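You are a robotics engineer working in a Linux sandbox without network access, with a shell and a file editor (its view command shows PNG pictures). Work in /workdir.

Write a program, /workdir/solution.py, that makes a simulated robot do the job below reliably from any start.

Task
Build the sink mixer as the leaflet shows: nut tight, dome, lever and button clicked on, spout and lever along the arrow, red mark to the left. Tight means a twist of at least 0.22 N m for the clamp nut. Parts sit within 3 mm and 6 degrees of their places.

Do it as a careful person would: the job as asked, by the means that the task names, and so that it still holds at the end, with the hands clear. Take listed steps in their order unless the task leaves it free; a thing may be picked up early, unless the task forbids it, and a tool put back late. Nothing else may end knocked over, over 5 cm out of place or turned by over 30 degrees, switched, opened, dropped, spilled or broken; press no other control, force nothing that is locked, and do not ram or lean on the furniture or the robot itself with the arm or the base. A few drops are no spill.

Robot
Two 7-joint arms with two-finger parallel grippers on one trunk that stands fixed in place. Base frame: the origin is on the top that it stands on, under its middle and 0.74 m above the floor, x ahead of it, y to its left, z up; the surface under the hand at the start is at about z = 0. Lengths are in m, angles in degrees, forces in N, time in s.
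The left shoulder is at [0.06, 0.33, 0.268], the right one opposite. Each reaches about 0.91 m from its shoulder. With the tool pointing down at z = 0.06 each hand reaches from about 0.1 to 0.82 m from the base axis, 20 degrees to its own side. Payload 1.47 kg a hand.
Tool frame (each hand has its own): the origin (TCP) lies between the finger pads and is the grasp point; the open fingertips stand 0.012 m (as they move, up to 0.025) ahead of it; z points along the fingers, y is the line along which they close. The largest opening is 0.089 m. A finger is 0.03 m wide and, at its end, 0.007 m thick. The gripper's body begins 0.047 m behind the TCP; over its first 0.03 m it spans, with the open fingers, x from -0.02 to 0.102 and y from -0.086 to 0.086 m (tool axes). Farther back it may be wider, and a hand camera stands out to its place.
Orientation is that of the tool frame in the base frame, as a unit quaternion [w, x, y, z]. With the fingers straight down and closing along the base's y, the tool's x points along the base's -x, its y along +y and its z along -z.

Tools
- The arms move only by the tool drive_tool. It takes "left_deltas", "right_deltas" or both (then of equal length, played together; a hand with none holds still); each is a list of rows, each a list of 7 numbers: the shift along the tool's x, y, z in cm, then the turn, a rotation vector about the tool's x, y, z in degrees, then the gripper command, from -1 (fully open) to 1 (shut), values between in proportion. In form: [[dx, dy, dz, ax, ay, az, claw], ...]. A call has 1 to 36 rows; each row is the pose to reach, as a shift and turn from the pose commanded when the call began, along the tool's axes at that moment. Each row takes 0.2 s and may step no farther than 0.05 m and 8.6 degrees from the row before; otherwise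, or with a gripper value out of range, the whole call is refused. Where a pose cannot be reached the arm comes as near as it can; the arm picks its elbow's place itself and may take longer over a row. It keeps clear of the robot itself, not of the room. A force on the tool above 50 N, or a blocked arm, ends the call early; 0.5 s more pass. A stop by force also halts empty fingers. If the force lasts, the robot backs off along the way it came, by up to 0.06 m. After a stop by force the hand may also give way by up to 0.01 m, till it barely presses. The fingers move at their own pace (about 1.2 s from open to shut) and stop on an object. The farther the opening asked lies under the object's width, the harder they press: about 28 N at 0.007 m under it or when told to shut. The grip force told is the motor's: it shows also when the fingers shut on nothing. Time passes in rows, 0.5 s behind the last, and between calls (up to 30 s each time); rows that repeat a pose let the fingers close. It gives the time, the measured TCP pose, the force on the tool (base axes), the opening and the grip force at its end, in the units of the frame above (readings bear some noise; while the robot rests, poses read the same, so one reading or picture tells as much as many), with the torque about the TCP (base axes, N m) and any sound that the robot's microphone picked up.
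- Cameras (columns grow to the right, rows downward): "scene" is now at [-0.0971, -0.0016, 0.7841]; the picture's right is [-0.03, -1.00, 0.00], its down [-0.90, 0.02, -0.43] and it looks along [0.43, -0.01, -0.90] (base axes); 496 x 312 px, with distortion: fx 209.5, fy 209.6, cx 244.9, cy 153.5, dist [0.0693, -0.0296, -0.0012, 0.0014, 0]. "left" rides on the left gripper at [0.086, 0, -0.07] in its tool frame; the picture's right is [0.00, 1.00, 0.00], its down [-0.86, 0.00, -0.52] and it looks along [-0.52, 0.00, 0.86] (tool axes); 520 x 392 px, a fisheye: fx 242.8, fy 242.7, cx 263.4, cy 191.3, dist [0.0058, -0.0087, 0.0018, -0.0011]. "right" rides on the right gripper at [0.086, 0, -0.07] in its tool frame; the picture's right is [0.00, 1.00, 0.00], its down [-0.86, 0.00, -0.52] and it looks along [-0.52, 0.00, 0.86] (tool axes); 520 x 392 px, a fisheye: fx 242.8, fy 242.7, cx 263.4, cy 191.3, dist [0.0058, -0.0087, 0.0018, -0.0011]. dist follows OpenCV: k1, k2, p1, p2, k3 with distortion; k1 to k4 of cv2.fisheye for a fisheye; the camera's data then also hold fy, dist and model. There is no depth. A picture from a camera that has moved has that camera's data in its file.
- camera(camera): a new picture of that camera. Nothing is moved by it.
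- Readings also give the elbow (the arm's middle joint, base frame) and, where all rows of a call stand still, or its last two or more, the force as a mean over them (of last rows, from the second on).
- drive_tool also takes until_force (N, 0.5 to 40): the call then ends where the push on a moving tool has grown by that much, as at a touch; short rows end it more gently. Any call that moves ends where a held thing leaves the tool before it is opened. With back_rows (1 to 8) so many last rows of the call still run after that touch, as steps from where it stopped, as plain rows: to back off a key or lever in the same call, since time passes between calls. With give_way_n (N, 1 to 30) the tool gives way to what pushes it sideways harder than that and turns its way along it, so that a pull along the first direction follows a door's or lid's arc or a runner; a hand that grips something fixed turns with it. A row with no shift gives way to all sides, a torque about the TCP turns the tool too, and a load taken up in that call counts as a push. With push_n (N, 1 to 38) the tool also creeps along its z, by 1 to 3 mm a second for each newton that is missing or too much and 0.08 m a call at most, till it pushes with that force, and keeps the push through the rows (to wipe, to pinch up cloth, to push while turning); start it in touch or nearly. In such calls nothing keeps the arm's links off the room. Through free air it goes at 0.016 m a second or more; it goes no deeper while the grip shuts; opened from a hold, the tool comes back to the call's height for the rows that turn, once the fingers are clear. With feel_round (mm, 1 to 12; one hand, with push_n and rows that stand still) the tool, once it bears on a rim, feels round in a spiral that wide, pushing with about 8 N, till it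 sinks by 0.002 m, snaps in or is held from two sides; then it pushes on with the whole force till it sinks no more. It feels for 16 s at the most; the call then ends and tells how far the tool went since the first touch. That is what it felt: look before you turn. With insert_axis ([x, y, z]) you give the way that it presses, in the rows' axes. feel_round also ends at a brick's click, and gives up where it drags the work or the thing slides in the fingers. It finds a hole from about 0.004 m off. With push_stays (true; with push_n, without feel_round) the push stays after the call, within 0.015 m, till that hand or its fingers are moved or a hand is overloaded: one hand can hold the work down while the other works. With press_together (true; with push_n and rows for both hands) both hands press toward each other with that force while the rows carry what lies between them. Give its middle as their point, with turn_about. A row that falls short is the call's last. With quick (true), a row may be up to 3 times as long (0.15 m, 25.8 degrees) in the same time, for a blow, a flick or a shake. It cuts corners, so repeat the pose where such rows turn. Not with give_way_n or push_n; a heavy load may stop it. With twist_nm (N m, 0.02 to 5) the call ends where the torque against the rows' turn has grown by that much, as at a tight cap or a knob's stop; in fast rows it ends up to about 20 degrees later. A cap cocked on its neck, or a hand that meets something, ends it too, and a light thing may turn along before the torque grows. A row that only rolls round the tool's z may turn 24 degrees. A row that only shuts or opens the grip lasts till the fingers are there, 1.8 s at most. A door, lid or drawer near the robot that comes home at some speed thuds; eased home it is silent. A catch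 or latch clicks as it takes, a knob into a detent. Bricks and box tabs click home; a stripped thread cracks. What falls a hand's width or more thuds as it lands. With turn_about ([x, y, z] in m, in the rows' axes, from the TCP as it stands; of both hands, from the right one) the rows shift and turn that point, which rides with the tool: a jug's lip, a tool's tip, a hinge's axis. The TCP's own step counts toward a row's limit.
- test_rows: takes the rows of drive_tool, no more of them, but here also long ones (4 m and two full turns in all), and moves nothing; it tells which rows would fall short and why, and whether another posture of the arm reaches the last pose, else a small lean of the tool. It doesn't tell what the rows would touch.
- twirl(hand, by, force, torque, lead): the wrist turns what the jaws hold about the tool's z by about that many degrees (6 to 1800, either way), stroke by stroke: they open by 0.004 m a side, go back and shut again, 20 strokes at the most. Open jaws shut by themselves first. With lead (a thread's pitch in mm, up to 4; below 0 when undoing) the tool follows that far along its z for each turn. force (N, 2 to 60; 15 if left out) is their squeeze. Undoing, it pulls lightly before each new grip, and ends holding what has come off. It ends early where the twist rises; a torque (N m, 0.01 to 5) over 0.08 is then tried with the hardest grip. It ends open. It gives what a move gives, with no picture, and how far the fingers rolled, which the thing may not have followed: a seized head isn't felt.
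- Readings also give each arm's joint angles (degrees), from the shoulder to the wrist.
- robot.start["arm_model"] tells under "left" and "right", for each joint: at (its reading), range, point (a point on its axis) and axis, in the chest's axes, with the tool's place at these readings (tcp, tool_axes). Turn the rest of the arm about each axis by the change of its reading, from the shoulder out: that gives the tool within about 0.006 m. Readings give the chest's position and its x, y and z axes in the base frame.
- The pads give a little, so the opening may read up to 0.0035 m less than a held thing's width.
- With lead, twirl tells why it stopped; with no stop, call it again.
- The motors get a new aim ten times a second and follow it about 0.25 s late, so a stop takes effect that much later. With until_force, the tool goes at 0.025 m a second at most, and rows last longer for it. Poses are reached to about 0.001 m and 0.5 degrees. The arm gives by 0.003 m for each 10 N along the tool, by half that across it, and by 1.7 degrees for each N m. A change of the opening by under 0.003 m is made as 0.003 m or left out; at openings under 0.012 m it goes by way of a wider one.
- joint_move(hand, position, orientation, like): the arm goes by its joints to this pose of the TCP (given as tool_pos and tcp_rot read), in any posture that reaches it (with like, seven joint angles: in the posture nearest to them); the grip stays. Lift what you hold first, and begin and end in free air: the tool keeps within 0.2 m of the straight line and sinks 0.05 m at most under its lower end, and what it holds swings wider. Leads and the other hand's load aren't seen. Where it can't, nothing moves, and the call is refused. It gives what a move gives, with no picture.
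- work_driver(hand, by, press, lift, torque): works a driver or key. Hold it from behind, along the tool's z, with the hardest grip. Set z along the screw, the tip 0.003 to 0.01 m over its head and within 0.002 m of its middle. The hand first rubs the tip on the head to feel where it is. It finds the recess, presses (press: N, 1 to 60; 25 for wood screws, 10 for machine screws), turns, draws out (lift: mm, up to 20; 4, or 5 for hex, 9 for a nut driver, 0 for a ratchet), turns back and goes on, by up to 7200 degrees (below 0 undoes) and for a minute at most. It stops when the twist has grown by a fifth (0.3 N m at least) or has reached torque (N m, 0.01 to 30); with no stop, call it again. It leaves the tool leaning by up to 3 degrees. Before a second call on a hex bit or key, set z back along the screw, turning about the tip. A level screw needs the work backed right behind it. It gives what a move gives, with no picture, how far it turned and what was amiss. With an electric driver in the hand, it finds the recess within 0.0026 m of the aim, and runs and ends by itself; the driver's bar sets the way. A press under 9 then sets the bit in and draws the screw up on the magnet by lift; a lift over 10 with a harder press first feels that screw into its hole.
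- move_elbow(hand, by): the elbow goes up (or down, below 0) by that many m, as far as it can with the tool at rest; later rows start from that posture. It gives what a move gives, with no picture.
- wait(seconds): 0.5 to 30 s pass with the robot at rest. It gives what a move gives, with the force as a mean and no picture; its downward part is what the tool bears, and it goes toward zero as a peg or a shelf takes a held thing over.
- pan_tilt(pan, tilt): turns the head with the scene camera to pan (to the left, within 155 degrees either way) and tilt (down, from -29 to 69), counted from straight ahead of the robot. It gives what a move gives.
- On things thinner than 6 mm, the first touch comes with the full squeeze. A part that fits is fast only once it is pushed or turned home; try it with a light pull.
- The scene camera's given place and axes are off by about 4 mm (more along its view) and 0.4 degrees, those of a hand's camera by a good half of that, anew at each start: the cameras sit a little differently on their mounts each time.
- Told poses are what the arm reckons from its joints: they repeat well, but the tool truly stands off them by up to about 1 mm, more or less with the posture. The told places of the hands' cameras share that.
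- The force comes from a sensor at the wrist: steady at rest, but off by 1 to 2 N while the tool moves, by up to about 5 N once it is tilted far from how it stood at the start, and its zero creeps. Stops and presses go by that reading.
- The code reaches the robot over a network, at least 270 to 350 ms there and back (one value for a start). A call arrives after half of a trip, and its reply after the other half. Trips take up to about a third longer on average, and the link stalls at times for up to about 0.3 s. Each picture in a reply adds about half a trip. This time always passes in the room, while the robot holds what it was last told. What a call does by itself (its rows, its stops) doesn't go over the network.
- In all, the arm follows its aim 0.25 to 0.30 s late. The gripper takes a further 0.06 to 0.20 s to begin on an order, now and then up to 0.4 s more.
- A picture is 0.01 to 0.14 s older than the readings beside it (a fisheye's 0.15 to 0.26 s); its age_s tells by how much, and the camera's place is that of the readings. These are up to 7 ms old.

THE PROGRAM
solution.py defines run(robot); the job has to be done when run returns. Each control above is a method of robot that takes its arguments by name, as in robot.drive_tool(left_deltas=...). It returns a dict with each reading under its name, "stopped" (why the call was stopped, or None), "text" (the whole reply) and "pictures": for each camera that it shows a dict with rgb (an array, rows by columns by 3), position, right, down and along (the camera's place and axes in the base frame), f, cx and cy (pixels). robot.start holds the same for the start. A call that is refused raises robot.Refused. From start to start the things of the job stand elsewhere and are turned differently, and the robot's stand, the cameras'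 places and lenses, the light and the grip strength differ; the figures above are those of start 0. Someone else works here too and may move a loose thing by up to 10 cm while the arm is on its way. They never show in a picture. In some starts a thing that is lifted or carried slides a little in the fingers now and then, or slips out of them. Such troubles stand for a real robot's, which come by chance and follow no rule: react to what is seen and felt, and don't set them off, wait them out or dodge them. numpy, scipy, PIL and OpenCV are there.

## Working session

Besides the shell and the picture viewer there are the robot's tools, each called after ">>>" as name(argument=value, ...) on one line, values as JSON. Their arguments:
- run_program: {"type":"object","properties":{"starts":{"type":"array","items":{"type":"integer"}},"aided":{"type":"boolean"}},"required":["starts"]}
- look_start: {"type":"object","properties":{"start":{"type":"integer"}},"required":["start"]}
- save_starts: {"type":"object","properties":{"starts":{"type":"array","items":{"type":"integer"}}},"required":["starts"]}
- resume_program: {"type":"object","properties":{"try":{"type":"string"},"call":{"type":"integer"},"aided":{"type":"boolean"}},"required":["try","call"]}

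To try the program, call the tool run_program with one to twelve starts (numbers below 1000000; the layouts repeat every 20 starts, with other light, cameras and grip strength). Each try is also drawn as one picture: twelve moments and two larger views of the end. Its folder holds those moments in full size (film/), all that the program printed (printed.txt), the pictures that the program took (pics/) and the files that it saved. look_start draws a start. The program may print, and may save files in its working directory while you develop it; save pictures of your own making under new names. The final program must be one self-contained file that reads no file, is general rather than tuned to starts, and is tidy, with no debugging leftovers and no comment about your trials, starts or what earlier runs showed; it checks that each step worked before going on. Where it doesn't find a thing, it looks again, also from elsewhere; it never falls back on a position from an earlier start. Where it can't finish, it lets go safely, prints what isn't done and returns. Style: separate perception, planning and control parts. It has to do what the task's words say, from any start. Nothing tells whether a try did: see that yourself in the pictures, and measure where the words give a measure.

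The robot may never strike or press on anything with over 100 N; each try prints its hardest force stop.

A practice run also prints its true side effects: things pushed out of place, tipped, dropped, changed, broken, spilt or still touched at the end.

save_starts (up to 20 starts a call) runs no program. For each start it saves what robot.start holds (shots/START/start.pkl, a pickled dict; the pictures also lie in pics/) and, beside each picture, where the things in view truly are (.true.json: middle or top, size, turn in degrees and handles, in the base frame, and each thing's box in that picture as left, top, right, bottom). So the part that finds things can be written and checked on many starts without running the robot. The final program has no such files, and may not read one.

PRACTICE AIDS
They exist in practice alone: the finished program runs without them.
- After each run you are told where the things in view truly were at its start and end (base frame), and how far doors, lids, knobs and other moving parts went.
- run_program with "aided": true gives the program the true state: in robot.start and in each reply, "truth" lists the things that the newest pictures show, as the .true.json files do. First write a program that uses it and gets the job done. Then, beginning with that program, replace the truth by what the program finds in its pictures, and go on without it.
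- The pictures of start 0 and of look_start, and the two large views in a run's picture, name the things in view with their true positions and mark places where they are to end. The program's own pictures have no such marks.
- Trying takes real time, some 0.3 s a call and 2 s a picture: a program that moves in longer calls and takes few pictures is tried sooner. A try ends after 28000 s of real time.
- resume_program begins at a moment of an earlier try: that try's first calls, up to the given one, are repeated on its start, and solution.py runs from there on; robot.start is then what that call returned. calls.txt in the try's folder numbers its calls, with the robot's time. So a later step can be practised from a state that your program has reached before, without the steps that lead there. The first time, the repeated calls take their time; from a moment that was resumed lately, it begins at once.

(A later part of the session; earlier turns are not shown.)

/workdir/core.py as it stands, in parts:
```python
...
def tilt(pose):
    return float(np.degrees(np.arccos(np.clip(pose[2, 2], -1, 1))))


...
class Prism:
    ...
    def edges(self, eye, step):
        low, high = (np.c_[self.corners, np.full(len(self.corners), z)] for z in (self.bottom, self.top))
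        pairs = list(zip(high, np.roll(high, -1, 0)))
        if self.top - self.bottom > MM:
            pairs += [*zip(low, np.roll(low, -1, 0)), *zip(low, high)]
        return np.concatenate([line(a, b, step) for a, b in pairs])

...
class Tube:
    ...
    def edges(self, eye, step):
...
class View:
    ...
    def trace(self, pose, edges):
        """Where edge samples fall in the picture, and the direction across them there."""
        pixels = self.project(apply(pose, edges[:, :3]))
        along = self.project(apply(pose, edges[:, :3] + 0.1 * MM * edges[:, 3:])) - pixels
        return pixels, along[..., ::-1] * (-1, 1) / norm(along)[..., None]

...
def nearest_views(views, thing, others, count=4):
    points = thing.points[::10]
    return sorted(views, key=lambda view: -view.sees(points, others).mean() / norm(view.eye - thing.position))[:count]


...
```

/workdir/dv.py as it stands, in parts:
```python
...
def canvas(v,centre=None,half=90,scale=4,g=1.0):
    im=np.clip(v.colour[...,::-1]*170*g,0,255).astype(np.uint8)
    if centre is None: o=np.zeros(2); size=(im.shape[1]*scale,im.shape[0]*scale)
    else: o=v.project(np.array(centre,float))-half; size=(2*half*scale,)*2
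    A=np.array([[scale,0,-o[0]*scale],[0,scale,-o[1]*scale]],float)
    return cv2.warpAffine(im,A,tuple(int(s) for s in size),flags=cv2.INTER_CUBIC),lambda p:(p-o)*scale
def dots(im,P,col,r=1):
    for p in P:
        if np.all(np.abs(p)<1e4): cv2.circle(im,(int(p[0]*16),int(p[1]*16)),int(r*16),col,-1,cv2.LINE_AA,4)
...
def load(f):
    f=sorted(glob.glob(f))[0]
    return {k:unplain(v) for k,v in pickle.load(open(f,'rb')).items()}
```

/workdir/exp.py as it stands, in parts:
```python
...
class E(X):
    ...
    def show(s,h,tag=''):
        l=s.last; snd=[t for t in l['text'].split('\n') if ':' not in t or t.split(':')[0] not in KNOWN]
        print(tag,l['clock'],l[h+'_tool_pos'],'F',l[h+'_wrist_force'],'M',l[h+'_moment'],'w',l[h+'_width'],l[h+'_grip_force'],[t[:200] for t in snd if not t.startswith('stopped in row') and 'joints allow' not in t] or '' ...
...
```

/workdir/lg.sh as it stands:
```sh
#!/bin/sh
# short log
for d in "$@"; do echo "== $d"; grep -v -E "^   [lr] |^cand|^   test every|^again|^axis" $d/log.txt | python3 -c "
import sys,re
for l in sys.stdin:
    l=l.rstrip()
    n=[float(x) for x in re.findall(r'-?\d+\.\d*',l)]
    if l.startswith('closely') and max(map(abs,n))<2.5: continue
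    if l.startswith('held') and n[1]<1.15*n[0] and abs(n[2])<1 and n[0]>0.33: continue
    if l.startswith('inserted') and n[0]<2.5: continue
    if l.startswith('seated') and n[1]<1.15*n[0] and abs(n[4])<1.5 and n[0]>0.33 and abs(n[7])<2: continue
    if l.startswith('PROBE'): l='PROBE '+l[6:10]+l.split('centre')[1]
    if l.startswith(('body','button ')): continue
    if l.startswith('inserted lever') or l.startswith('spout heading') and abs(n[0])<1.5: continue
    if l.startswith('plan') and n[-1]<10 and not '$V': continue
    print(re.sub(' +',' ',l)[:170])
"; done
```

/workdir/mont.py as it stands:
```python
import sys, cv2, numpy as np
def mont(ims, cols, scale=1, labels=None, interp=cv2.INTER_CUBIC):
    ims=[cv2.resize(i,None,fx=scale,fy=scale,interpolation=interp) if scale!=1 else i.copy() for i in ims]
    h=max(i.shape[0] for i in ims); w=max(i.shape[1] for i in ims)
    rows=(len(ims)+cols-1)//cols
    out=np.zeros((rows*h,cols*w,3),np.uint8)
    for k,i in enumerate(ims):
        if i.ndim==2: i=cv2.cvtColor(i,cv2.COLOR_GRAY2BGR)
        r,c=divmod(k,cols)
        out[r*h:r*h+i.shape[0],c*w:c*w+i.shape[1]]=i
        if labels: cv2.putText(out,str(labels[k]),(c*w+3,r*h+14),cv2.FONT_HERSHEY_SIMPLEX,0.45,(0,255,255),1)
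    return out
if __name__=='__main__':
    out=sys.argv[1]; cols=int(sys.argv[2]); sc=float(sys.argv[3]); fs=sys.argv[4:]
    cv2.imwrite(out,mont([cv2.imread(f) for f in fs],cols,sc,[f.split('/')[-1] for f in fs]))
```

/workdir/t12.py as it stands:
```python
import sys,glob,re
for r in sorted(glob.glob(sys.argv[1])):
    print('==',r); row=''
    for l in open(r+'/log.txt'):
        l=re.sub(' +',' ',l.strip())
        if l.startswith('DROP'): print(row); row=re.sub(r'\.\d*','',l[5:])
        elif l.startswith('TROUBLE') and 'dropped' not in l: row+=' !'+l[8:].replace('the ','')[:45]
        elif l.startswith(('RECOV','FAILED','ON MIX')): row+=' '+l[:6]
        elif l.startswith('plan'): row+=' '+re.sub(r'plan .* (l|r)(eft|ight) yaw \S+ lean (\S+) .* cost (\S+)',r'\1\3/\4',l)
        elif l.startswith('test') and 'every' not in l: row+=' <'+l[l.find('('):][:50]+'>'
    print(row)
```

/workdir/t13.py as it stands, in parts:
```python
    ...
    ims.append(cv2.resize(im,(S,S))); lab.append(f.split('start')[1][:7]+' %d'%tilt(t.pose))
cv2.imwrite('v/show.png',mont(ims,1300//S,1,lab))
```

>>> run_program(starts=[214,204,406,419,411,402])

```text
start 214: the program ran to its end; ended at 1097 s after 449 calls; force stops 0; side effects: none; picture: runs/050_start214/film.png
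truly, at the start (base frame, m): base ring middle [0.447, 0.395, 0.005], turned 163.0 degrees; slip ring middle [0.2, 0.304, 0.021], turned -52.0 degrees; swivel spout middle [0.473, 0.179, 0.021], turned 5.0 degrees; slip ring middle [0.255, 0.233, 0.021], turned -52.0 degrees; tap cartridge middle [0.157, -0.2, 0.033], turned -91.0 degrees; clamp nut middle [0.353, -0.218, 0.011], turned -162.0 degrees; dome cover middle [0.245, -0.151, 0.008], turned -1.0 degrees; tap lever middle [0.483, -0.19, 0.014], turned 168.0 degrees; index button middle [0.48, -0.336, 0.008], turned -102.0 degrees; mixer leaflet middle [0.656, 0.02, 0.133], turned -91.0 degrees; ring rest middle [0.227, 0.268, 0.012], turned -52.0 degrees
truly, at the end (base frame, m): base ring middle [0.36, 0.0, 0.035], turned 121.0 degrees; slip ring middle [0.36, 0.0, 0.135], turned -50.0 degrees; swivel spout middle [0.287, -0.001, 0.109], turned -89.0 degrees; slip ring middle [0.36, 0.0, 0.088], turned -96.0 degrees; clamp nut middle [0.36, 0.0, 0.15], turned -157.0 degrees; dome cover middle [0.36, 0.0, 0.159], turned -1.0 degrees; tap lever middle [0.319, -0.001, 0.183], turned -89.0 degrees; index button middle [0.36, 0.0, 0.197], turned -89.0 degrees; ring rest middle [0.227, 0.268, 0.012], turned -52.0 degrees
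Trying again, as the slip ring slipped out of the fingers.
Trying again, as the left arm was stopped: it fell short.
Trying again, as the slip ring does not sit right.
Trying again, as the button slipped out of the fingers.
The mixer is built.

start 204: the program ran to its end; ended at 864 s after 349 calls; force stops 0; side effects: none; picture: runs/050_start204/film.png
truly, at the start (base frame, m): base ring middle [0.112, 0.02, 0.005], turned 7.0 degrees; slip ring middle [0.265, 0.354, 0.021], turned -91.0 degrees; swivel spout middle [0.463, 0.212, 0.021], turned -10.0 degrees; slip ring middle [0.264, 0.264, 0.021], turned -91.0 degrees; tap cartridge middle [0.474, -0.086, 0.033], turned 118.0 degrees; clamp nut middle [0.196, -0.389, 0.011], turned -4.0 degrees; dome cover middle [0.174, -0.202, 0.008], turned -94.0 degrees; tap lever middle [0.367, -0.283, 0.014], turned 31.0 degrees; index button middle [0.239, -0.225, 0.008], turned 98.0 degrees; mixer leaflet middle [0.641, -0.021, 0.133], turned -91.0 degrees; ring rest middle [0.264, 0.309, 0.012], turned -91.0 degrees
truly, at the end (base frame, m): base ring middle [0.36, 0.0, 0.035], turned 24.0 degrees; slip ring middle [0.36, 0.0, 0.135], turned -92.0 degrees; swivel spout middle [0.287, -0.001, 0.109], turned -90.0 degrees; slip ring middle [0.36, 0.0, 0.088], turned -91.0 degrees; tap cartridge middle [0.359, 0.0, 0.149], turned -90.0 degrees; dome cover middle [0.36, 0.0, 0.159], turned -95.0 degrees; tap lever middle [0.319, -0.001, 0.183], turned -89.0 degrees; index button middle [0.36, 0.0, 0.197], turned -89.0 degrees; ring rest middle [0.264, 0.309, 0.012], turned -91.0 degrees
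Trying again, as the left arm cannot take the cartridge that way.
The mixer is built.

start 406: the program ran to its end; ended at 885 s after 366 calls; force stops 0; side effects: none; picture: runs/050_start406/film.png
truly, at the start (base frame, m): base ring middle [0.14, 0.11, 0.005], turned 73.0 degrees; slip ring middle [0.265, 0.242, 0.021], turned -96.0 degrees; swivel spout middle [0.421, 0.192, 0.021], turned 8.0 degrees; slip ring middle [0.256, 0.152, 0.021], turned -96.0 degrees; tap cartridge middle [0.075, -0.162, 0.033], turned 74.0 degrees; clamp nut middle [0.198, -0.415, 0.011], turned -41.0 degrees; dome cover middle [0.462, -0.073, 0.008], turned -38.0 degrees; tap lever middle [0.423, -0.259, 0.014], turned 21.0 degrees; index button middle [0.301, -0.302, 0.008], turned -110.0 degrees; ring rest middle [0.261, 0.197, 0.012], turned -96.0 degrees; mixer leaflet middle [0.615, -0.063, 0.133], turned -90.0 degrees
truly, at the end (base frame, m): base ring middle [0.31, -0.05, 0.035], turned 72.0 degrees; slip ring middle [0.31, -0.05, 0.135], turned 147.0 degrees; swivel spout middle [0.237, -0.049, 0.109], turned -90.0 degrees; slip ring middle [0.31, -0.05, 0.088], turned -11.0 degrees; tap cartridge middle [0.309, -0.05, 0.149], turned -92.0 degrees; clamp nut middle [0.31, -0.05, 0.15], turned -41.0 degrees; dome cover middle [0.31, -0.05, 0.159], turned -38.0 degrees; tap lever middle [0.269, -0.051, 0.183], turned -88.0 degrees; index button middle [0.31, -0.05, 0.197], turned -88.0 degrees; ring rest middle [0.261, 0.197, 0.012], turned -96.0 degrees
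The mixer is built.

start 419: the program ran to its end; ended at 806 s after 347 calls; force stops 0; side effects: none; picture: runs/050_start419/film.png
truly, at the start (base frame, m): base ring middle [0.196, 0.077, 0.005], turned -150.0 degrees; slip ring middle [0.257, 0.381, 0.021], turned -116.0 degrees; swivel spout middle [0.476, 0.205, 0.021], turned 24.0 degrees; slip ring middle [0.218, 0.3, 0.021], turned -116.0 degrees; tap cartridge middle [0.274, -0.129, 0.033], turned 15.0 degrees; clamp nut middle [0.104, -0.048, 0.011], turned 79.0 degrees; dome cover middle [0.205, -0.043, 0.008], turned 175.0 degrees; tap lever middle [0.512, -0.037, 0.014], turned 9.0 degrees; index button middle [0.446, -0.26, 0.008], turned 145.0 degrees; mixer leaflet middle [0.659, 0.093, 0.133], turned -90.0 degrees; ring rest middle [0.237, 0.341, 0.012], turned -116.0 degrees
truly, at the end (base frame, m): base ring middle [0.36, 0.1, 0.035], turned -153.0 degrees; slip ring middle [0.36, 0.1, 0.135], turned -116.0 degrees; swivel spout middle [0.287, 0.098, 0.109], turned -89.0 degrees; slip ring middle [0.36, 0.1, 0.088], turned -115.0 degrees; tap cartridge middle [0.359, 0.1, 0.149], turned -91.0 degrees; clamp nut middle [0.36, 0.1, 0.15], turned 80.0 degrees; dome cover middle [0.36, 0.1, 0.159], turned 175.0 degrees; tap lever middle [0.319, 0.101, 0.183], turned -91.0 degrees; ring rest middle [0.237, 0.341, 0.012], turned -116.0 degrees
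Trying again, as the right arm cannot take the cartridge that way.
The mixer is built.

start 411: the program ran to its end; ended at 935 s after 389 calls; force stops 0; side effects: none; picture: runs/050_start411/film.png
truly, at the start (base frame, m): base ring middle [0.235, 0.186, 0.005], turned -28.0 degrees; slip ring middle [0.337, 0.357, 0.021], turned -90.0 degrees; swivel spout middle [0.457, 0.291, 0.021], turned 11.0 degrees; slip ring middle [0.336, 0.267, 0.021], turned -90.0 degrees; tap cartridge middle [0.221, -0.147, 0.033], turned -15.0 degrees; clamp nut middle [0.172, -0.264, 0.011], turned 2.0 degrees; dome cover middle [0.467, -0.112, 0.008], turned 31.0 degrees; tap lever middle [0.385, -0.231, 0.014], turned -171.0 degrees; index button middle [0.365, -0.343, 0.008], turned 140.0 degrees; mixer leaflet middle [0.644, 0.06, 0.133], turned -95.0 degrees; ring rest middle [0.336, 0.312, 0.012], turned -90.0 degrees
truly, at the end (base frame, m): base ring middle [0.36, 0.0, 0.035], turned -22.0 degrees; slip ring middle [0.36, 0.0, 0.135], turned -135.0 degrees; swivel spout middle [0.287, 0.0, 0.109], turned -90.0 degrees; slip ring middle [0.36, 0.0, 0.088], turned -90.0 degrees; tap cartridge middle [0.359, 0.0, 0.149], turned -87.0 degrees; clamp nut middle [0.36, 0.0, 0.15], turned 48.0 degrees; dome cover middle [0.36, 0.0, 0.159], turned 31.0 degrees; tap lever middle [0.319, -0.002, 0.183], turned -87.0 degrees; index button middle [0.36, 0.0, 0.197], turned -90.0 degrees; ring rest middle [0.336, 0.312, 0.012], turned -90.0 degrees
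Trying again, as the spout is no longer where it was seen.
Trying again, as the right arm cannot take the cartridge that way.
The mixer is built.

start 402: the program ran to its end; ended at 844 s after 351 calls; force stops 0; side effects: none; picture: runs/050_start402/film.png
truly, at the start (base frame, m): base ring middle [0.495, 0.129, 0.005], turned 0.0 degrees; slip ring middle [0.325, 0.327, 0.021], turned -118.0 degrees; swivel spout middle [0.513, 0.409, 0.021], turned 65.0 degrees; slip ring middle [0.283, 0.248, 0.021], turned -118.0 degrees; tap cartridge middle [0.159, 0.047, 0.033], turned -93.0 degrees; clamp nut middle [0.364, -0.261, 0.011], turned 101.0 degrees; dome cover middle [0.487, 0.019, 0.008], turned -63.0 degrees; tap lever middle [0.459, -0.115, 0.014], turned -100.0 degrees; index button middle [0.317, -0.198, 0.008], turned 5.0 degrees; ring rest middle [0.304, 0.287, 0.012], turned -118.0 degrees; mixer leaflet middle [0.661, 0.039, 0.133], turned -91.0 degrees
truly, at the end (base frame, m): base ring middle [0.36, 0.05, 0.035], turned 3.0 degrees; slip ring middle [0.36, 0.05, 0.088], turned -118.0 degrees; swivel spout middle [0.287, 0.05, 0.109], turned -90.0 degrees; slip ring middle [0.36, 0.05, 0.135], turned -118.0 degrees; tap cartridge middle [0.359, 0.05, 0.149], turned -90.0 degrees; clamp nut middle [0.36, 0.05, 0.15], turned 101.0 degrees; dome cover middle [0.36, 0.05, 0.159], turned -64.0 degrees; tap lever middle [0.319, 0.05, 0.183], turned -89.0 degrees; index button middle [0.36, 0.05, 0.197], turned -90.0 degrees; ring rest middle [0.304, 0.287, 0.012], turned -118.0 degrees
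The mixer is built.
```

```bash
cd /workdir; ./lg.sh runs/050_start214 runs/050_start411 | grep -v "^share" | head -120; grep -h "^share" runs/050*/log.txt | awk '{print $2}' | sort -n | head -8 | tr '\n' ' '
```

```text
== runs/050_start214
plan slip ring left yaw 135 lean 25 turn 0 cost 10.3
held slip ring [0.21 0.63] [0.62 0.25 0.03 0. 0.09 0. ] [ 1.49 0.24 2.17 0.02 -0.69 0. ]
inserted slip ring short 6.3 M [ 0.12 -0.09 -0.07]
held slip ring [0.26 0.61] [ 0.51 -0.07 0. 0. -0.06 -0. ] [ -2.13 0.1 0.41 0.02 -14.17 -0. ]
inserted slip ring short 10.2 M [ 0.07 -0.02 -0.02]
TROUBLE the slip ring slipped out of the fingers
TROUBLE the left arm was stopped: it fell short
fallen slip ring [0.03 0.43] True [547.78 -88.65 21.07] 53
fallen slip ring [0.03 0.45] True [547.9 26.71 23.08] 54
fallen slip ring [0. 0.15] True [565.2 213.74 35.61] 66
fallen slip ring [0.01 0.22] False [ 573.36 -167.81 22.61] 41
fallen slip ring [0.01 0.25] True [549.93 146.75 22.95] 52
fallen slip ring [0.07 0.33] True [ -36.61 -357.32 7.32] 5
fallen slip ring [0.02 0.37] True [547.73 -13.92 22.47] 53
fallen slip ring [0.01 0.25] False [ 571.99 -165.78 10.54] 13
fallen slip ring [0.01 0.23] True [552.29 201.77 20.73] 52
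fallen slip ring [0.02 0.21] False [ -42.11 -322.84 20.88] 39
fallen slip ring [0.01 0.08] False [569.71 -92.16 24.31] 86
fallen slip ring [0.01 0.09] False [594.97 -85.75 34. ] 97
fallen slip ring [0.01 0.1 ] False [ 584.73 -106.04 25.19] 142
fallen slip ring [0.01 0.1 ] False [594.4 -82.87 37.78] 82
fallen slip ring [0.01 0.11] False [594.82 -84.03 36.29] 100
fallen slip ring [0.01 0.08] False [569.12 -92.03 25.12] 92
fallen slip ring [0.01 0.11] False [598.24 -91.94 34.31] 82
seated slip ring [0.41 0.71] [ 0.14 -0.2 0.79 0.08 0.04 0. ] [ 0.49 -0.34 6.66 -0.27 -11.16 -0.02]
TROUBLE the slip ring does not sit right
plan cartridge right yaw -92 lean 25 turn -28 cost 12.4
closely cartridge [ -0.16 -0.2 0. 0. 0. -25.35]
plan cartridge right yaw -87 lean 25 turn -3 cost 11.4
closely cartridge [-0.09 0.02 0. 0. 0. -3.78]
TROUBLE the button slipped out of the fingers
fallen button [0.31 0.74] False [ 392.59 -173.43 8.17] 6
fallen button [0.32 0.75] False [ 392.45 -173.44 8.28] 6
fallen button [0.32 0.75] False [ 392.41 -173.49 8.95] 6
fallen button [0.18 0.49] False [359.13 17.22 42.8 ] 133
fallen button [0.22 0.52] False [359.04 16.12 41.68] 132
fallen button [0.32 0.82] False [359.68 16.57 42.1 ] 139
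fallen button [0.15 0.47] False [360.89 18.63 44.61] 137
fallen button [0.12 0.72] False [ 392.24 -173.03 7.42] 172
fallen button [0.29 0.8 ] False [369.69 -14.4 38.63] 122
fallen button [0.1 0.53] True [ 392.95 -172.87 7.71] 87
fallen button [0.27 0.72] True [ 392.12 -173.98 10.36] 1
fallen button [0.27 0.72] True [ 392.13 -173.94 10.38] 1
fallen button [0.08 0.66] True [ 392.2 -174.09 7.53] 176
fallen button [0.08 0.66] True [ 392.16 -174.06 7.51] 176
fallen button [0.05 0.44] True [ 392.41 -173.3 7.84] 92
fallen button [0.08 0.66] True [ 392.13 -174.16 7.61] 177
fallen button [0.27 0.72] True [ 392.14 -173.93 10.42] 1
seated button [0.55 0.53] [-0.38 -0.29 0.18 0.19 -0.27 2.25] [ 0.95 0.8 0.92 5.25 -4.46 0.59]
seated button [0.57 0.53] [-0.17 -0.26 0.35 0.21 -0.14 2.86] [ 0.59 1.23 0.66 6.08 -4.13 0.73]
== runs/050_start411
TROUBLE the spout is no longer where it was seen
fallen spout [0.17 0.54] False [435.25 232.64 21.49] 12
fallen spout [0.14 0.48] False [434.63 231.41 26. ] 169
fallen spout [0.14 0.47] False [434.81 231.4 25.59] 168
fallen spout [0.06 0.35] False [439.21 175.41 22.46] 5
fallen spout [0.18 0.55] False [435.07 232.54 21.81] 12
fallen spout [0.12 0.44] False [432.28 233.58 35.51] 167
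fallen spout [0.06 0.34] True [437.55 178.36 35.54] 172
fallen spout [0.18 0.55] False [434.91 232.54 21.4 ] 11
fallen spout [0.13 0.46] False [434.99 231.57 25.49] 167
fallen spout [0.06 0.33] True [437.48 178.16 35.64] 173
fallen spout [0.12 0.46] True [431.86 232.24 23.32] 1
fallen spout [0.04 0.25] False [437.3 233.12 27.22] 90
fallen spout [0.06 0.31] False [433.8 229.54 31.59] 168
fallen spout [0.02 0.2 ] False [424.73 233.62 32.37] 103
fallen spout [0. 0.07] False [403.18 209.34 100.23] 88
fallen spout [0.01 0.13] False [435.15 222.41 26.99] 147
fallen spout [0. 0.04] True [417.15 237.58 84.57] 95
closely cartridge [ 0.94 -0.34 0. 0. 0. 43.64]
closely cartridge [ 0.13 0.58 0. 0. 0. -4.39]
 test right hand would fall short: row 10, 11, 12, 13, 14, 15 (row 10: the arm would meet the robot's body; short by 0.005 m and 92.0 degrees; another posture of the arm 
TROUBLE the right arm cannot take the cartridge that way
closely cartridge [-0.2 0.37 0. 0. 0. -3.74]
plan nut right yaw -150 lean 25 turn 45 cost 10.5
seated lever [0.4 0.5] [-0.05 0.11 0.97 0.01 -0.05 -0.16] [-0.21 0.26 0.95 0.08 0.22 2.34]
closely button [-0.78 0.14 0. 0. 0. -5.89]
0.31 0.39 0.46 0.47 0.49 0.49 0.54 0.57 
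```

View /workdir/runs/050_start214/film.png

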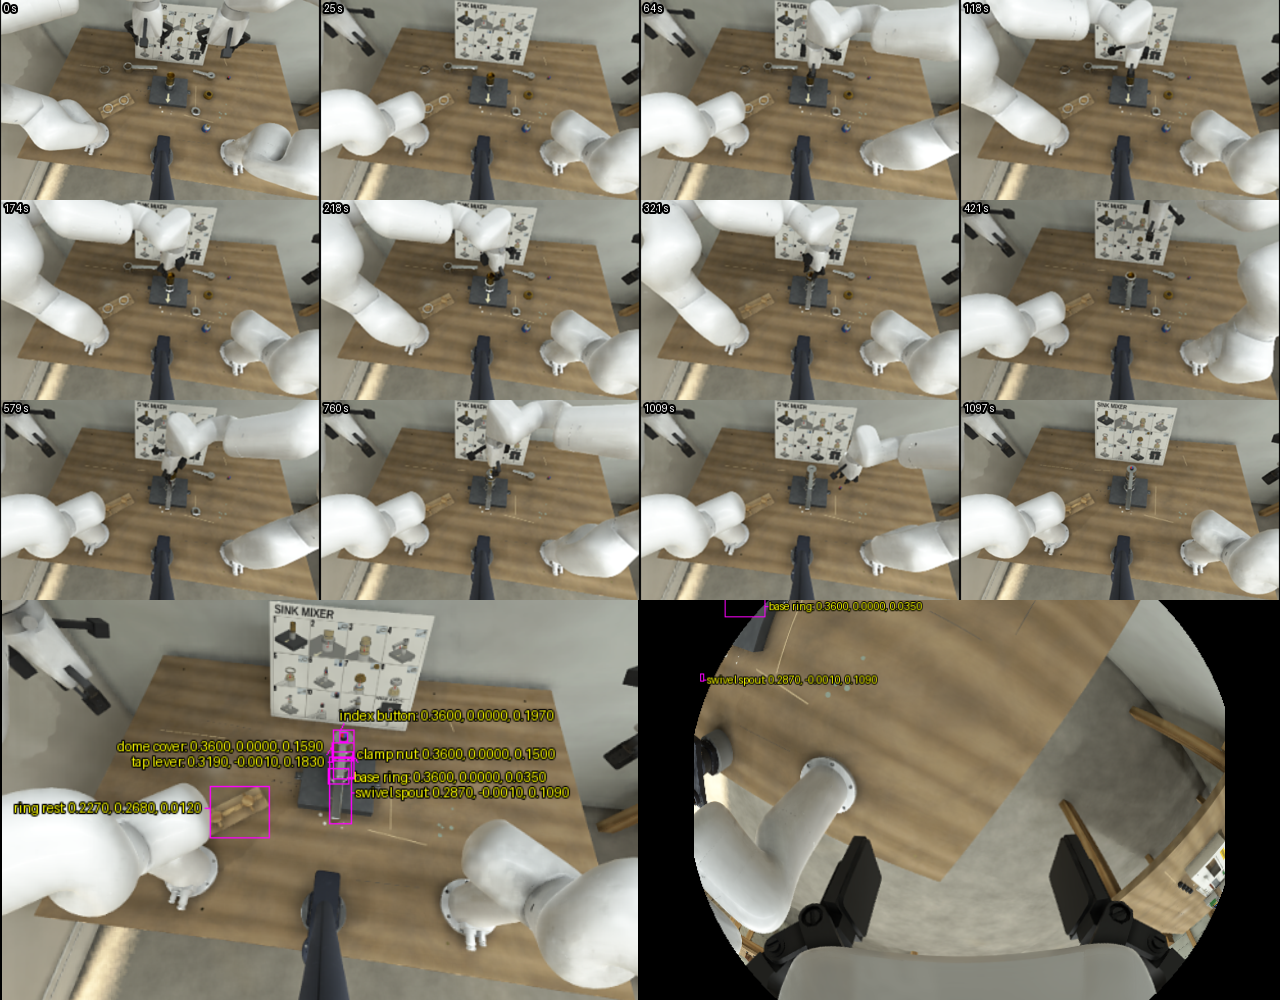

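```bash
cd /workdir; L=runs/050_start214/log.txt; n=$(grep -n "held slip ring \[0.21" $L | cut -d: -f1); sed -n "$((n-14)),$((n+32))p" $L | sed 's/  */ /g' | cut -c1-230; ls runs/050_start214/*.pkl | sed 's/.*\///' | tr '\n' ' '
```

```text
 l joint 287.9 [354.7 272. 280.3] e [0.36 0.01 0.3 ] w 0.068 F [-0.7 -0.9 -0.1] 
 l drive 290.3 [200.8 302.6 125.8] e [ 0.45 0.26 -0.19] w 0.068 F [-0.7 -0.7 0. ] 
again slip ring 0.72
cand slip ring 0.98 0.71 [199.55 302.97 18. ] 0.0
closely slip ring [ 0.23 -0.41 0. 0. 0. 0. ]
 test every row is in reach
 l drive 292.9 [200.8 301.8 58.7] e [ 0.22 -0.13 0.02] w 0.068 F [-0.5 -0.6 -0.2] 
again slip ring 0.66
cand slip ring 0.88 0.66 [199.18 303.38 18. ] 0.0
closely slip ring [-0.36 0.41 0. 0. 0. 0. ]
 l drive 295.3 [200.2 302.4 45.7] e [-0.03 0.06 -0.29] w 0.068 F [-0.4 -0.7 0.1] {'until_force': 5} 
 l drive 297.5 [200.3 302.3 45.8] e [ 0.07 -0.04 -0.19] w 0.0492 F [-0.6 -0.8 0.5] 
 l drive 303.1 [361. -2. 201.1] e [ 0.03 -0.38 0.11] w 0.0488 F [-0.8 -0.6 -0.1] 
 l drive 304.4 [361. -1.9 192.6] e [ 0.03 -0.28 -0.2 ] w 0.0488 F [-0.7 -0.8 0. ] 
held slip ring [0.21 0.63] [0.62 0.25 0.03 0. 0.09 0. ] [ 1.49 0.24 2.17 0.02 -0.69 0. ]
axis [-0.19 0.01] held off [ 0.35 -0.77]
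 l drive 307.3 [360.7 -1. 187.3] e [ 0.31 -0.13 -0.11] w 0.0488 F [-0.5 -0.6 0.1] 
held slip ring [0.64 0.64] [ 0.02 0.07 0.01 0.03 -0.01 0. ] [-0.23 0.03 0.37 0.03 -0.16 0. ]
axis [-0.19 -0.07] held off [ 0.31 -0.11]
 l drive 310.1 [360.6 -1.1 179.6] e [ 0.17 -0.23 0.18] w 0.0488 F [-0.6 -0.8 -0.3] 
 l drive 312.5 [360.6 -0.6 169.2] e [0. 0. 0.] w 0.0488 F [-1. -0.5 0.7] {'until_force': 8} ["stopped in row 8 (left hand): the force on the tool changed by as much as was asked; the commanded pose now lies on the row's line"]
inserted slip ring short 6.3 M [ 0.12 -0.09 -0.07]
 l drive 315.3 [360.5 -1. 195.5] e [-0.1 -0.4 0.08] w 0.0488 F [-0.8 -0.4 -0.1] 
held slip ring [0.26 0.61] [ 0.51 -0.07 0. 0. -0.06 -0. ] [ -2.13 0.1 0.41 0.02 -14.17 -0. ]
axis [-0.41 0.13] held off [-1.28 0.99]
 l drive 318.4 [356.7 2.5 186.7] e [ 0.23 -0.6 -0. ] w 0.0488 F [-0.4 -0.4 0.1] 
held slip ring [0.62 0.64] [ 0.04 -0.04 -0.06 0.05 0.03 -0. ] [ 0.77 0.01 -1.08 0.05 0.78 0. ]
axis [ 0.07 -0.01] held off [-0.08 -0.64]
 l drive 321.4 [357. 2.3 178.7] e [ 0.08 -0.66 0.05] w 0.0488 F [-0.4 -0.6 0.4] 
 l drive 323.6 [357.6 1.9 172.3] e [0. 0. 0.] w 0.0488 F [-0.1 -0.6 -0.1] {'until_force': 8} ["stopped in row 7 (left hand): the force on the tool changed by as much as was asked; the commanded pose now lies on the row's line"]
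inserted slip ring short 10.2 M [ 0.07 -0.02 -0.02]
 l drive 325.3 [352.1 -4.3 174.2] e [0. 0. 0.] w 0.026 F [-2.5 -3.7 1.4] {'push_n': 8, 'feel_round': 3} ['the left tool went since the first touch: [-0.0048, -0.0062, 0.0022]', 'stopped in row 4 (left hand): the held thing left th
TROUBLE the slip ring slipped out of the fingers
 l drive 328.0 [356.3 0.1 172.2] e [ 4.2 4.4 -2. ] w 0.0888 F [-0.5 -0.4 -0.1] 
 l drive 329.9 [355.9 -0.5 278.2] e [ 3.8 3.8 -1.8] w 0.0888 F [-0.3 -0.3 -0.1] 
TROUBLE the left arm was stopped: it fell short
 l joint 334.3 [440.2 269.5 279.9] e [ 0.2 -0.5 -0.1] w 0.0888 F [-0.2 -0.5 0.2] 
 l joint 337.6 [358.1 297.9 280.6] e [-0.19 -0.14 0.6 ] w 0.0888 F [ 0.2 -0.3 0.2] 
 l drive 338.8 [340.5 299.9 279.7] e [ 0.5 -0.1 -0.3] w 0.0888 F [ 0. -0.3 0.3] 
 l joint 342.5 [338. 216.1 280.4] e [ 0.17 -0.71 0.4 ] w 0.0888 F [ 0. -0.3 0.4] 
 l drive 343.8 [330.1 220. 279.9] e [ 0.1 0. -0.1] w 0.0888 F [-0.2 -0.3 0.2] 
 l joint 347.7 [300.5 80. 279.6] e [ 0.5 -0. -0.4] w 0.0888 F [-0.1 -0.1 0.1] 
 l joint 353.3 [305.1 503.4 320.4] e [ 0.29 -0.01 0.4 ] w 0.0888 F [-0.3 -0.3 0.3] 
 l drive 354.6 [300.5 500.1 320.2] e [0.5 0.1 0.2] w 0.0888 F [ 0. -0.5 0.4] 
 r joint 357.6 [ 439.9 -270.2 280.2] e [-0.1 -0.2 0.2] w 0.0888 F [-0.3 -0.2 0.2] 
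 r joint 360.7 [ 358.2 -297.9 279.4] e [-0.09 0.14 -0.6 ] w 0.0888 F [ 0. -0.4 0. ] 
 r drive 362.0 [ 339.6 -300. 279.5] e [-0.4 0. -0.5] w 0.0888 F [-0.2 -0.3 0.2] 
000_study.pkl 001_look_base_ring.pkl 002_look_base_ring.pkl 003_held_base_ring.pkl 004_held_base_ring.pkl 005_check_base_ring.pkl 006_look_slip_ring.pkl 007_look_slip_ring.pkl 008_held_slip_ring.pkl 009_held_slip_ring.pkl 010_check_slip_ring.pkl 011_look_spout.pkl 012_look_spout.pkl 013_held_spout.pkl 014_held_spout.pkl 015_check_spout.pkl 016_look_slip_ring.pkl 017_look_slip_ring.pkl 018_held_slip_ring.pkl 019_held_slip_ring.pkl 020_stuck_slip_ring.pkl 021_held_slip_ring.pkl 022_held_slip_ring.pkl 023_search_slip_ring.pkl 024_confirm_slip_ring.pkl 025_check_slip_ring.pkl 026_look_slip_ring.pkl 027_look_slip_ring.pkl 028_held_slip_ring.pkl 029_held_slip_ring.pkl 030_check_slip_ring.pkl 031_look_cartridge.pkl 032_look_cartridge.pkl 033_look_cartridge.pkl 034_held_cartridge.pkl 035_held_cartridge.pkl 036_check_cartridge.pkl 037_look_nut.pkl 038_look_nut.pkl 039_held_nut.pkl 040_held_nut.pkl 041_check_nut.pkl 042_check_nut.pkl 043_look_dome.pkl 044_look_dome.pkl 045_held_dome.pkl 046_held_dome.pkl 047_check_dome.pkl 048_check_dome.pkl 049_look_lever.pkl 050_look_lever.pkl 051_held_lever.pkl 052_held_lever.pkl 053_check_lever.pkl 054_check_lever.pkl 055_look_button.pkl 056_look_button.pkl 057_search_button.pkl 058_confirm_button.pkl 059_look_button.pkl 060_look_button.pkl 061_held_button.pkl 062_held_button.pkl 063_check_button.pkl 064_check_button.pkl 065_swing_spout.pkl 
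```

```bash
cd /workdir; L=runs/050_start214/log.txt; n=$(grep -n "button slipped" $L | cut -d: -f1); sed -n "$((n-5)),$((n+2))p" $L | sed 's/  */ /g' | cut -c1-330; grep -h "^held" runs/04[67]*/log.txt runs/050*/log.txt | python3 -c "
import sys,re
for l in sys.stdin:
    n=[float(x) for x in re.findall(r'-?\d+\.\d*',l)]
    if n[1]>1.2*n[0] or abs(n[2])>2: print(re.sub(' +',' ',l.strip()))
"; python3 t12.py 'runs/049*' | cut -c1-260
```

```text
cand button 0.86 0.7 [ 480.83 -336.5 0. ] 168.4
closely button [-0.06 0.35 0. 0. 0. 0.31]
 r drive 869.2 [ 480.7 -336.4 33.7] e [-0.13 0.1 -0.49] w 0.034 F [-0.5 -1.2 0.5] {'until_force': 5} 
 r drive 870.9 [ 480.8 -336.4 33.9] e [-0.03 0.1 -0.29] w 0.016 F [-0.4 -1.1 0.7] 
 r drive 875.6 [384.6 -68.4 170.3] e [0. 0. 0.] w 0.0 F [-0.7 -1.1 0.8] ['heard: thud', 'stopped in row 20 (right hand): the held thing left the tool; the commanded pose is now the measured one']
TROUBLE the button slipped out of the fingers
 r drive 877.5 [384.8 -68.3 281. ] e [0.2 0.1 1. ] w 0.0 F [-0.7 -1.1 0.8] 
 r joint 880.5 [ 305.4 -502.7 320. ] e [0.59 0.71 0. ] w 0.0 F [-0.6 -1. 0.5] 
held spout [0.29 0.54] [-0.09 0.03 -0. -0.02 0.03 0.71] [0.87 0.43 1.58 0.02 3.34 0.34]
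held spout [0.23 0.42] [ 0.23 -0.12 -0. 0.01 0.04 0.45] [ 0.05 0.04 3.65 0.01 1.8 -0.18]
held spout [0.2 0.53] [ 0.59 -0.39 0.05 -0.03 -0.04 -0.13] [2.62 0.34 2.07 0.05 6.8 0.36]
held lever [0.52 0.71] [ 0.14 0.01 -0.09 0. 0.06 1.37] [ 1.07 0.05 -0.64 0.02 2.91 1.19]
held base ring [0.39 0.72] [ 1.69 0.25 0.13 -0. 0.02 0. ] [-0.75 0.09 4.47 0.02 0.23 -0. ]
held nut [0.42 0.67] [ 2. 0.17 -0. 0.01 -0.04 0. ] [-0.01 0.11 0.32 -0.01 -6.52 0. ]
held slip ring [0.21 0.63] [0.62 0.25 0.03 0. 0.09 0. ] [ 1.49 0.24 2.17 0.02 -0.69 0. ]
held slip ring [0.26 0.61] [ 0.51 -0.07 0. 0. -0.06 -0. ] [ -2.13 0.1 0.41 0.02 -14.17 -0. ]
held spout [0.43 0.52] [-0.03 0. -0.05 0. -0.07 0.24] [-0.3 -0.04 -1.04 0. -0.55 0.17]
== runs/049_start321
 r0/3.6
base ring [-115 -20 54 ] r0/0.9 l0/2.5 RECOVE l15/8.1
slip ring [-115 233 103 ] !slip ring was not found !slip ring was not found !there is no room to grasp slip ring FAILED l0/3.7
spout [128 284 75] !spout was not found l0/3.7 RECOVE l0/5.8
cartridge [ 75 -42 125 ] r0/0.6 l0/4.9 RECOVE r15/7.6
nut [-129 -342 75] r26/7.6 RECOVE r0/5.2
dome [ -53 -155 104 ] r12/5.3 RECOVE r0/3.6
lever [ 0 -0 165 ] ON MIX !lever does not show on mixer ON MIX !lever does not show on mixer ON MIX !lever does not show on mixer FAILED r0/3.7
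button [ 30 -110 105 ] r0/3.2 !button slipped out of fingers
== runs/049_start328
 r0/2.8
base ring [-109 -2 144 ] !base ring was not found !base ring was not found !base ring was not found FAILED l0/3.0
slip ring [ -5 217 93 ] l0/3.9 RECOVE l0/5.1
spout [130 206 84] r2/3.6 RECOVE r-15/8.4 r-15/10.3
cartridge [-16 -13 164] r0/3.3 RECOVE r15/6.8
nut [ -32 -164 44 ] r15/4.9 RECOVE r25/9.9
dome [-19 -41 164 ]
== runs/049_start335
 r0/2.5
base ring [-93 -8 154 ] r1/8.9 RECOVE l15/7.1
slip ring [-92 104 173 ] !there is no room to grasp slip ring !there is no room to grasp slip ring !there is no room to grasp slip ring FAILED l0/3.9
spout [117 343 75] l0/4.2 RECOVE l0/4.5
cartridge [ 88 -10 105 ] l1/8.9 RECOVE r0/4.8
nut [ -55 -154 75 ] r0/3.1 RECOVE r15/5.8
dome [-156 -108 75 ] r0/1.3 l0/2.6 RECOVE r0/3.0
lever [ 16 -44 164 ] r0/2.0 l15/6.5 RECOVE r15/9.8
button [ -9 -28 165 ]
== runs/049_start337
 l15/7.1
base ring [-155 41 104 ] l15/5.7 RECOVE l15/7.7
slip ring [-37 117 123 ] l-1/2.4 RECOVE l0/4.5
spout [ 10 29 164] l-15/8.1 r0/4.6 RECOVE r0/5.1 <(row 10: the arm would meet the robot's body; shor> !right arm cannot take cartridge that way r0/6.3 <(row 10: the arm would meet the robot's body; shor> !right arm cannot take cartridge that way l0/6.9
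cartridge [-214 -151 75 ] r30/8.1 l0/4.0 RECOVE r0/3.1
nut [ -81 -147 95 ] r0/2.2 RECOVE r0/2.5
dome [ 46 -161 54 ] r16/6.2 RECOVE r0/3.3
lever [ 58 -205 85 ] r1/6.9 RECOVE r0/2.8
button [-11 -67 114 ]
```

```bash
cd /workdir; for s in 321 328 335 337; do ls runs/049_start$s/*.pkl | sed 's/.*\///;s/.pkl//' | grep -E "search|confirm" | tr '\n' ' '; echo; done; cat > t14.py <<'E'
import sys
from dv import *
# shows, for each file, the nearest view round the suspect / thing, with context
ims=[];lab=[]
S=int(os.environ.get('S',200)); H=int(os.environ.get('H',60)); N=int(os.environ.get('N',2))
for pat in sys.argv[1:]:
  for f in sorted(glob.glob(pat)):
    d=load(f); t=d.get('thing') or d.get('suspect')
    if not t: continue
    for v in nearest_views(d['views'],t,d['others'],N):
        im,g=canvas(v,t.middle,H,S/2/H); e=v.edges(t,d['others'])[::2]
        if len(e) and not os.environ.get('RAW'): dots(im,g(v.trace(t.pose,e)[0]),(0,255,0) if d.get('thing') else (0,0,255),.6)
        ims.append(cv2.resize(im,(S,S))); lab.append(f.split('start')[1][:7]+' %d'%tilt(t.pose))
cv2.imwrite('v/show.png',mont(ims,1300//S,1,lab))
E
python3 t14.py 'runs/049_start321/*confirm_slip*' 'runs/049_start335/*confirm_slip*' 'runs/049_start328/*confirm_base*' 'runs/049_start328/*confirm_dome*' 'runs/049_start*/*confirm_button*'
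```

```text
003_search_base_ring 004_confirm_base_ring 014_search_slip_ring 015_confirm_slip_ring 016_search_slip_ring 017_confirm_slip_ring 018_confirm_slip_ring 019_confirm_slip_ring 020_search_slip_ring 021_confirm_slip_ring 024_search_spout 025_confirm_spout 026_search_spout 027_confirm_spout 033_search_cartridge 034_confirm_cartridge 044_search_nut 045_confirm_nut 051_search_dome 052_confirm_dome 058_search_lever 060_search_lever 061_confirm_lever 062_confirm_lever 064_search_lever 065_confirm_lever 069_search_button 070_confirm_button 073_search_button 074_confirm_button 
003_search_base_ring 004_confirm_base_ring 005_search_base_ring 006_confirm_base_ring 007_search_base_ring 008_confirm_base_ring 009_confirm_base_ring 012_search_slip_ring 013_confirm_slip_ring 019_search_spout 020_confirm_spout 027_search_cartridge 028_confirm_cartridge 034_search_nut 035_confirm_nut 041_search_dome 042_confirm_dome 
003_search_base_ring 004_confirm_base_ring 010_search_slip_ring 011_confirm_slip_ring 012_confirm_slip_ring 015_search_spout 016_confirm_spout 022_search_cartridge 023_confirm_cartridge 029_search_nut 030_confirm_nut 036_search_dome 037_confirm_dome 047_search_lever 048_confirm_lever 058_search_button 059_confirm_button 
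003_search_base_ring 004_confirm_base_ring 010_search_slip_ring 011_confirm_slip_ring 017_search_spout 018_confirm_spout 030_search_cartridge 031_confirm_cartridge 041_search_nut 042_confirm_nut 048_search_dome 049_confirm_dome 050_confirm_dome 056_search_lever 057_confirm_lever 063_search_button 064_confirm_button 
```

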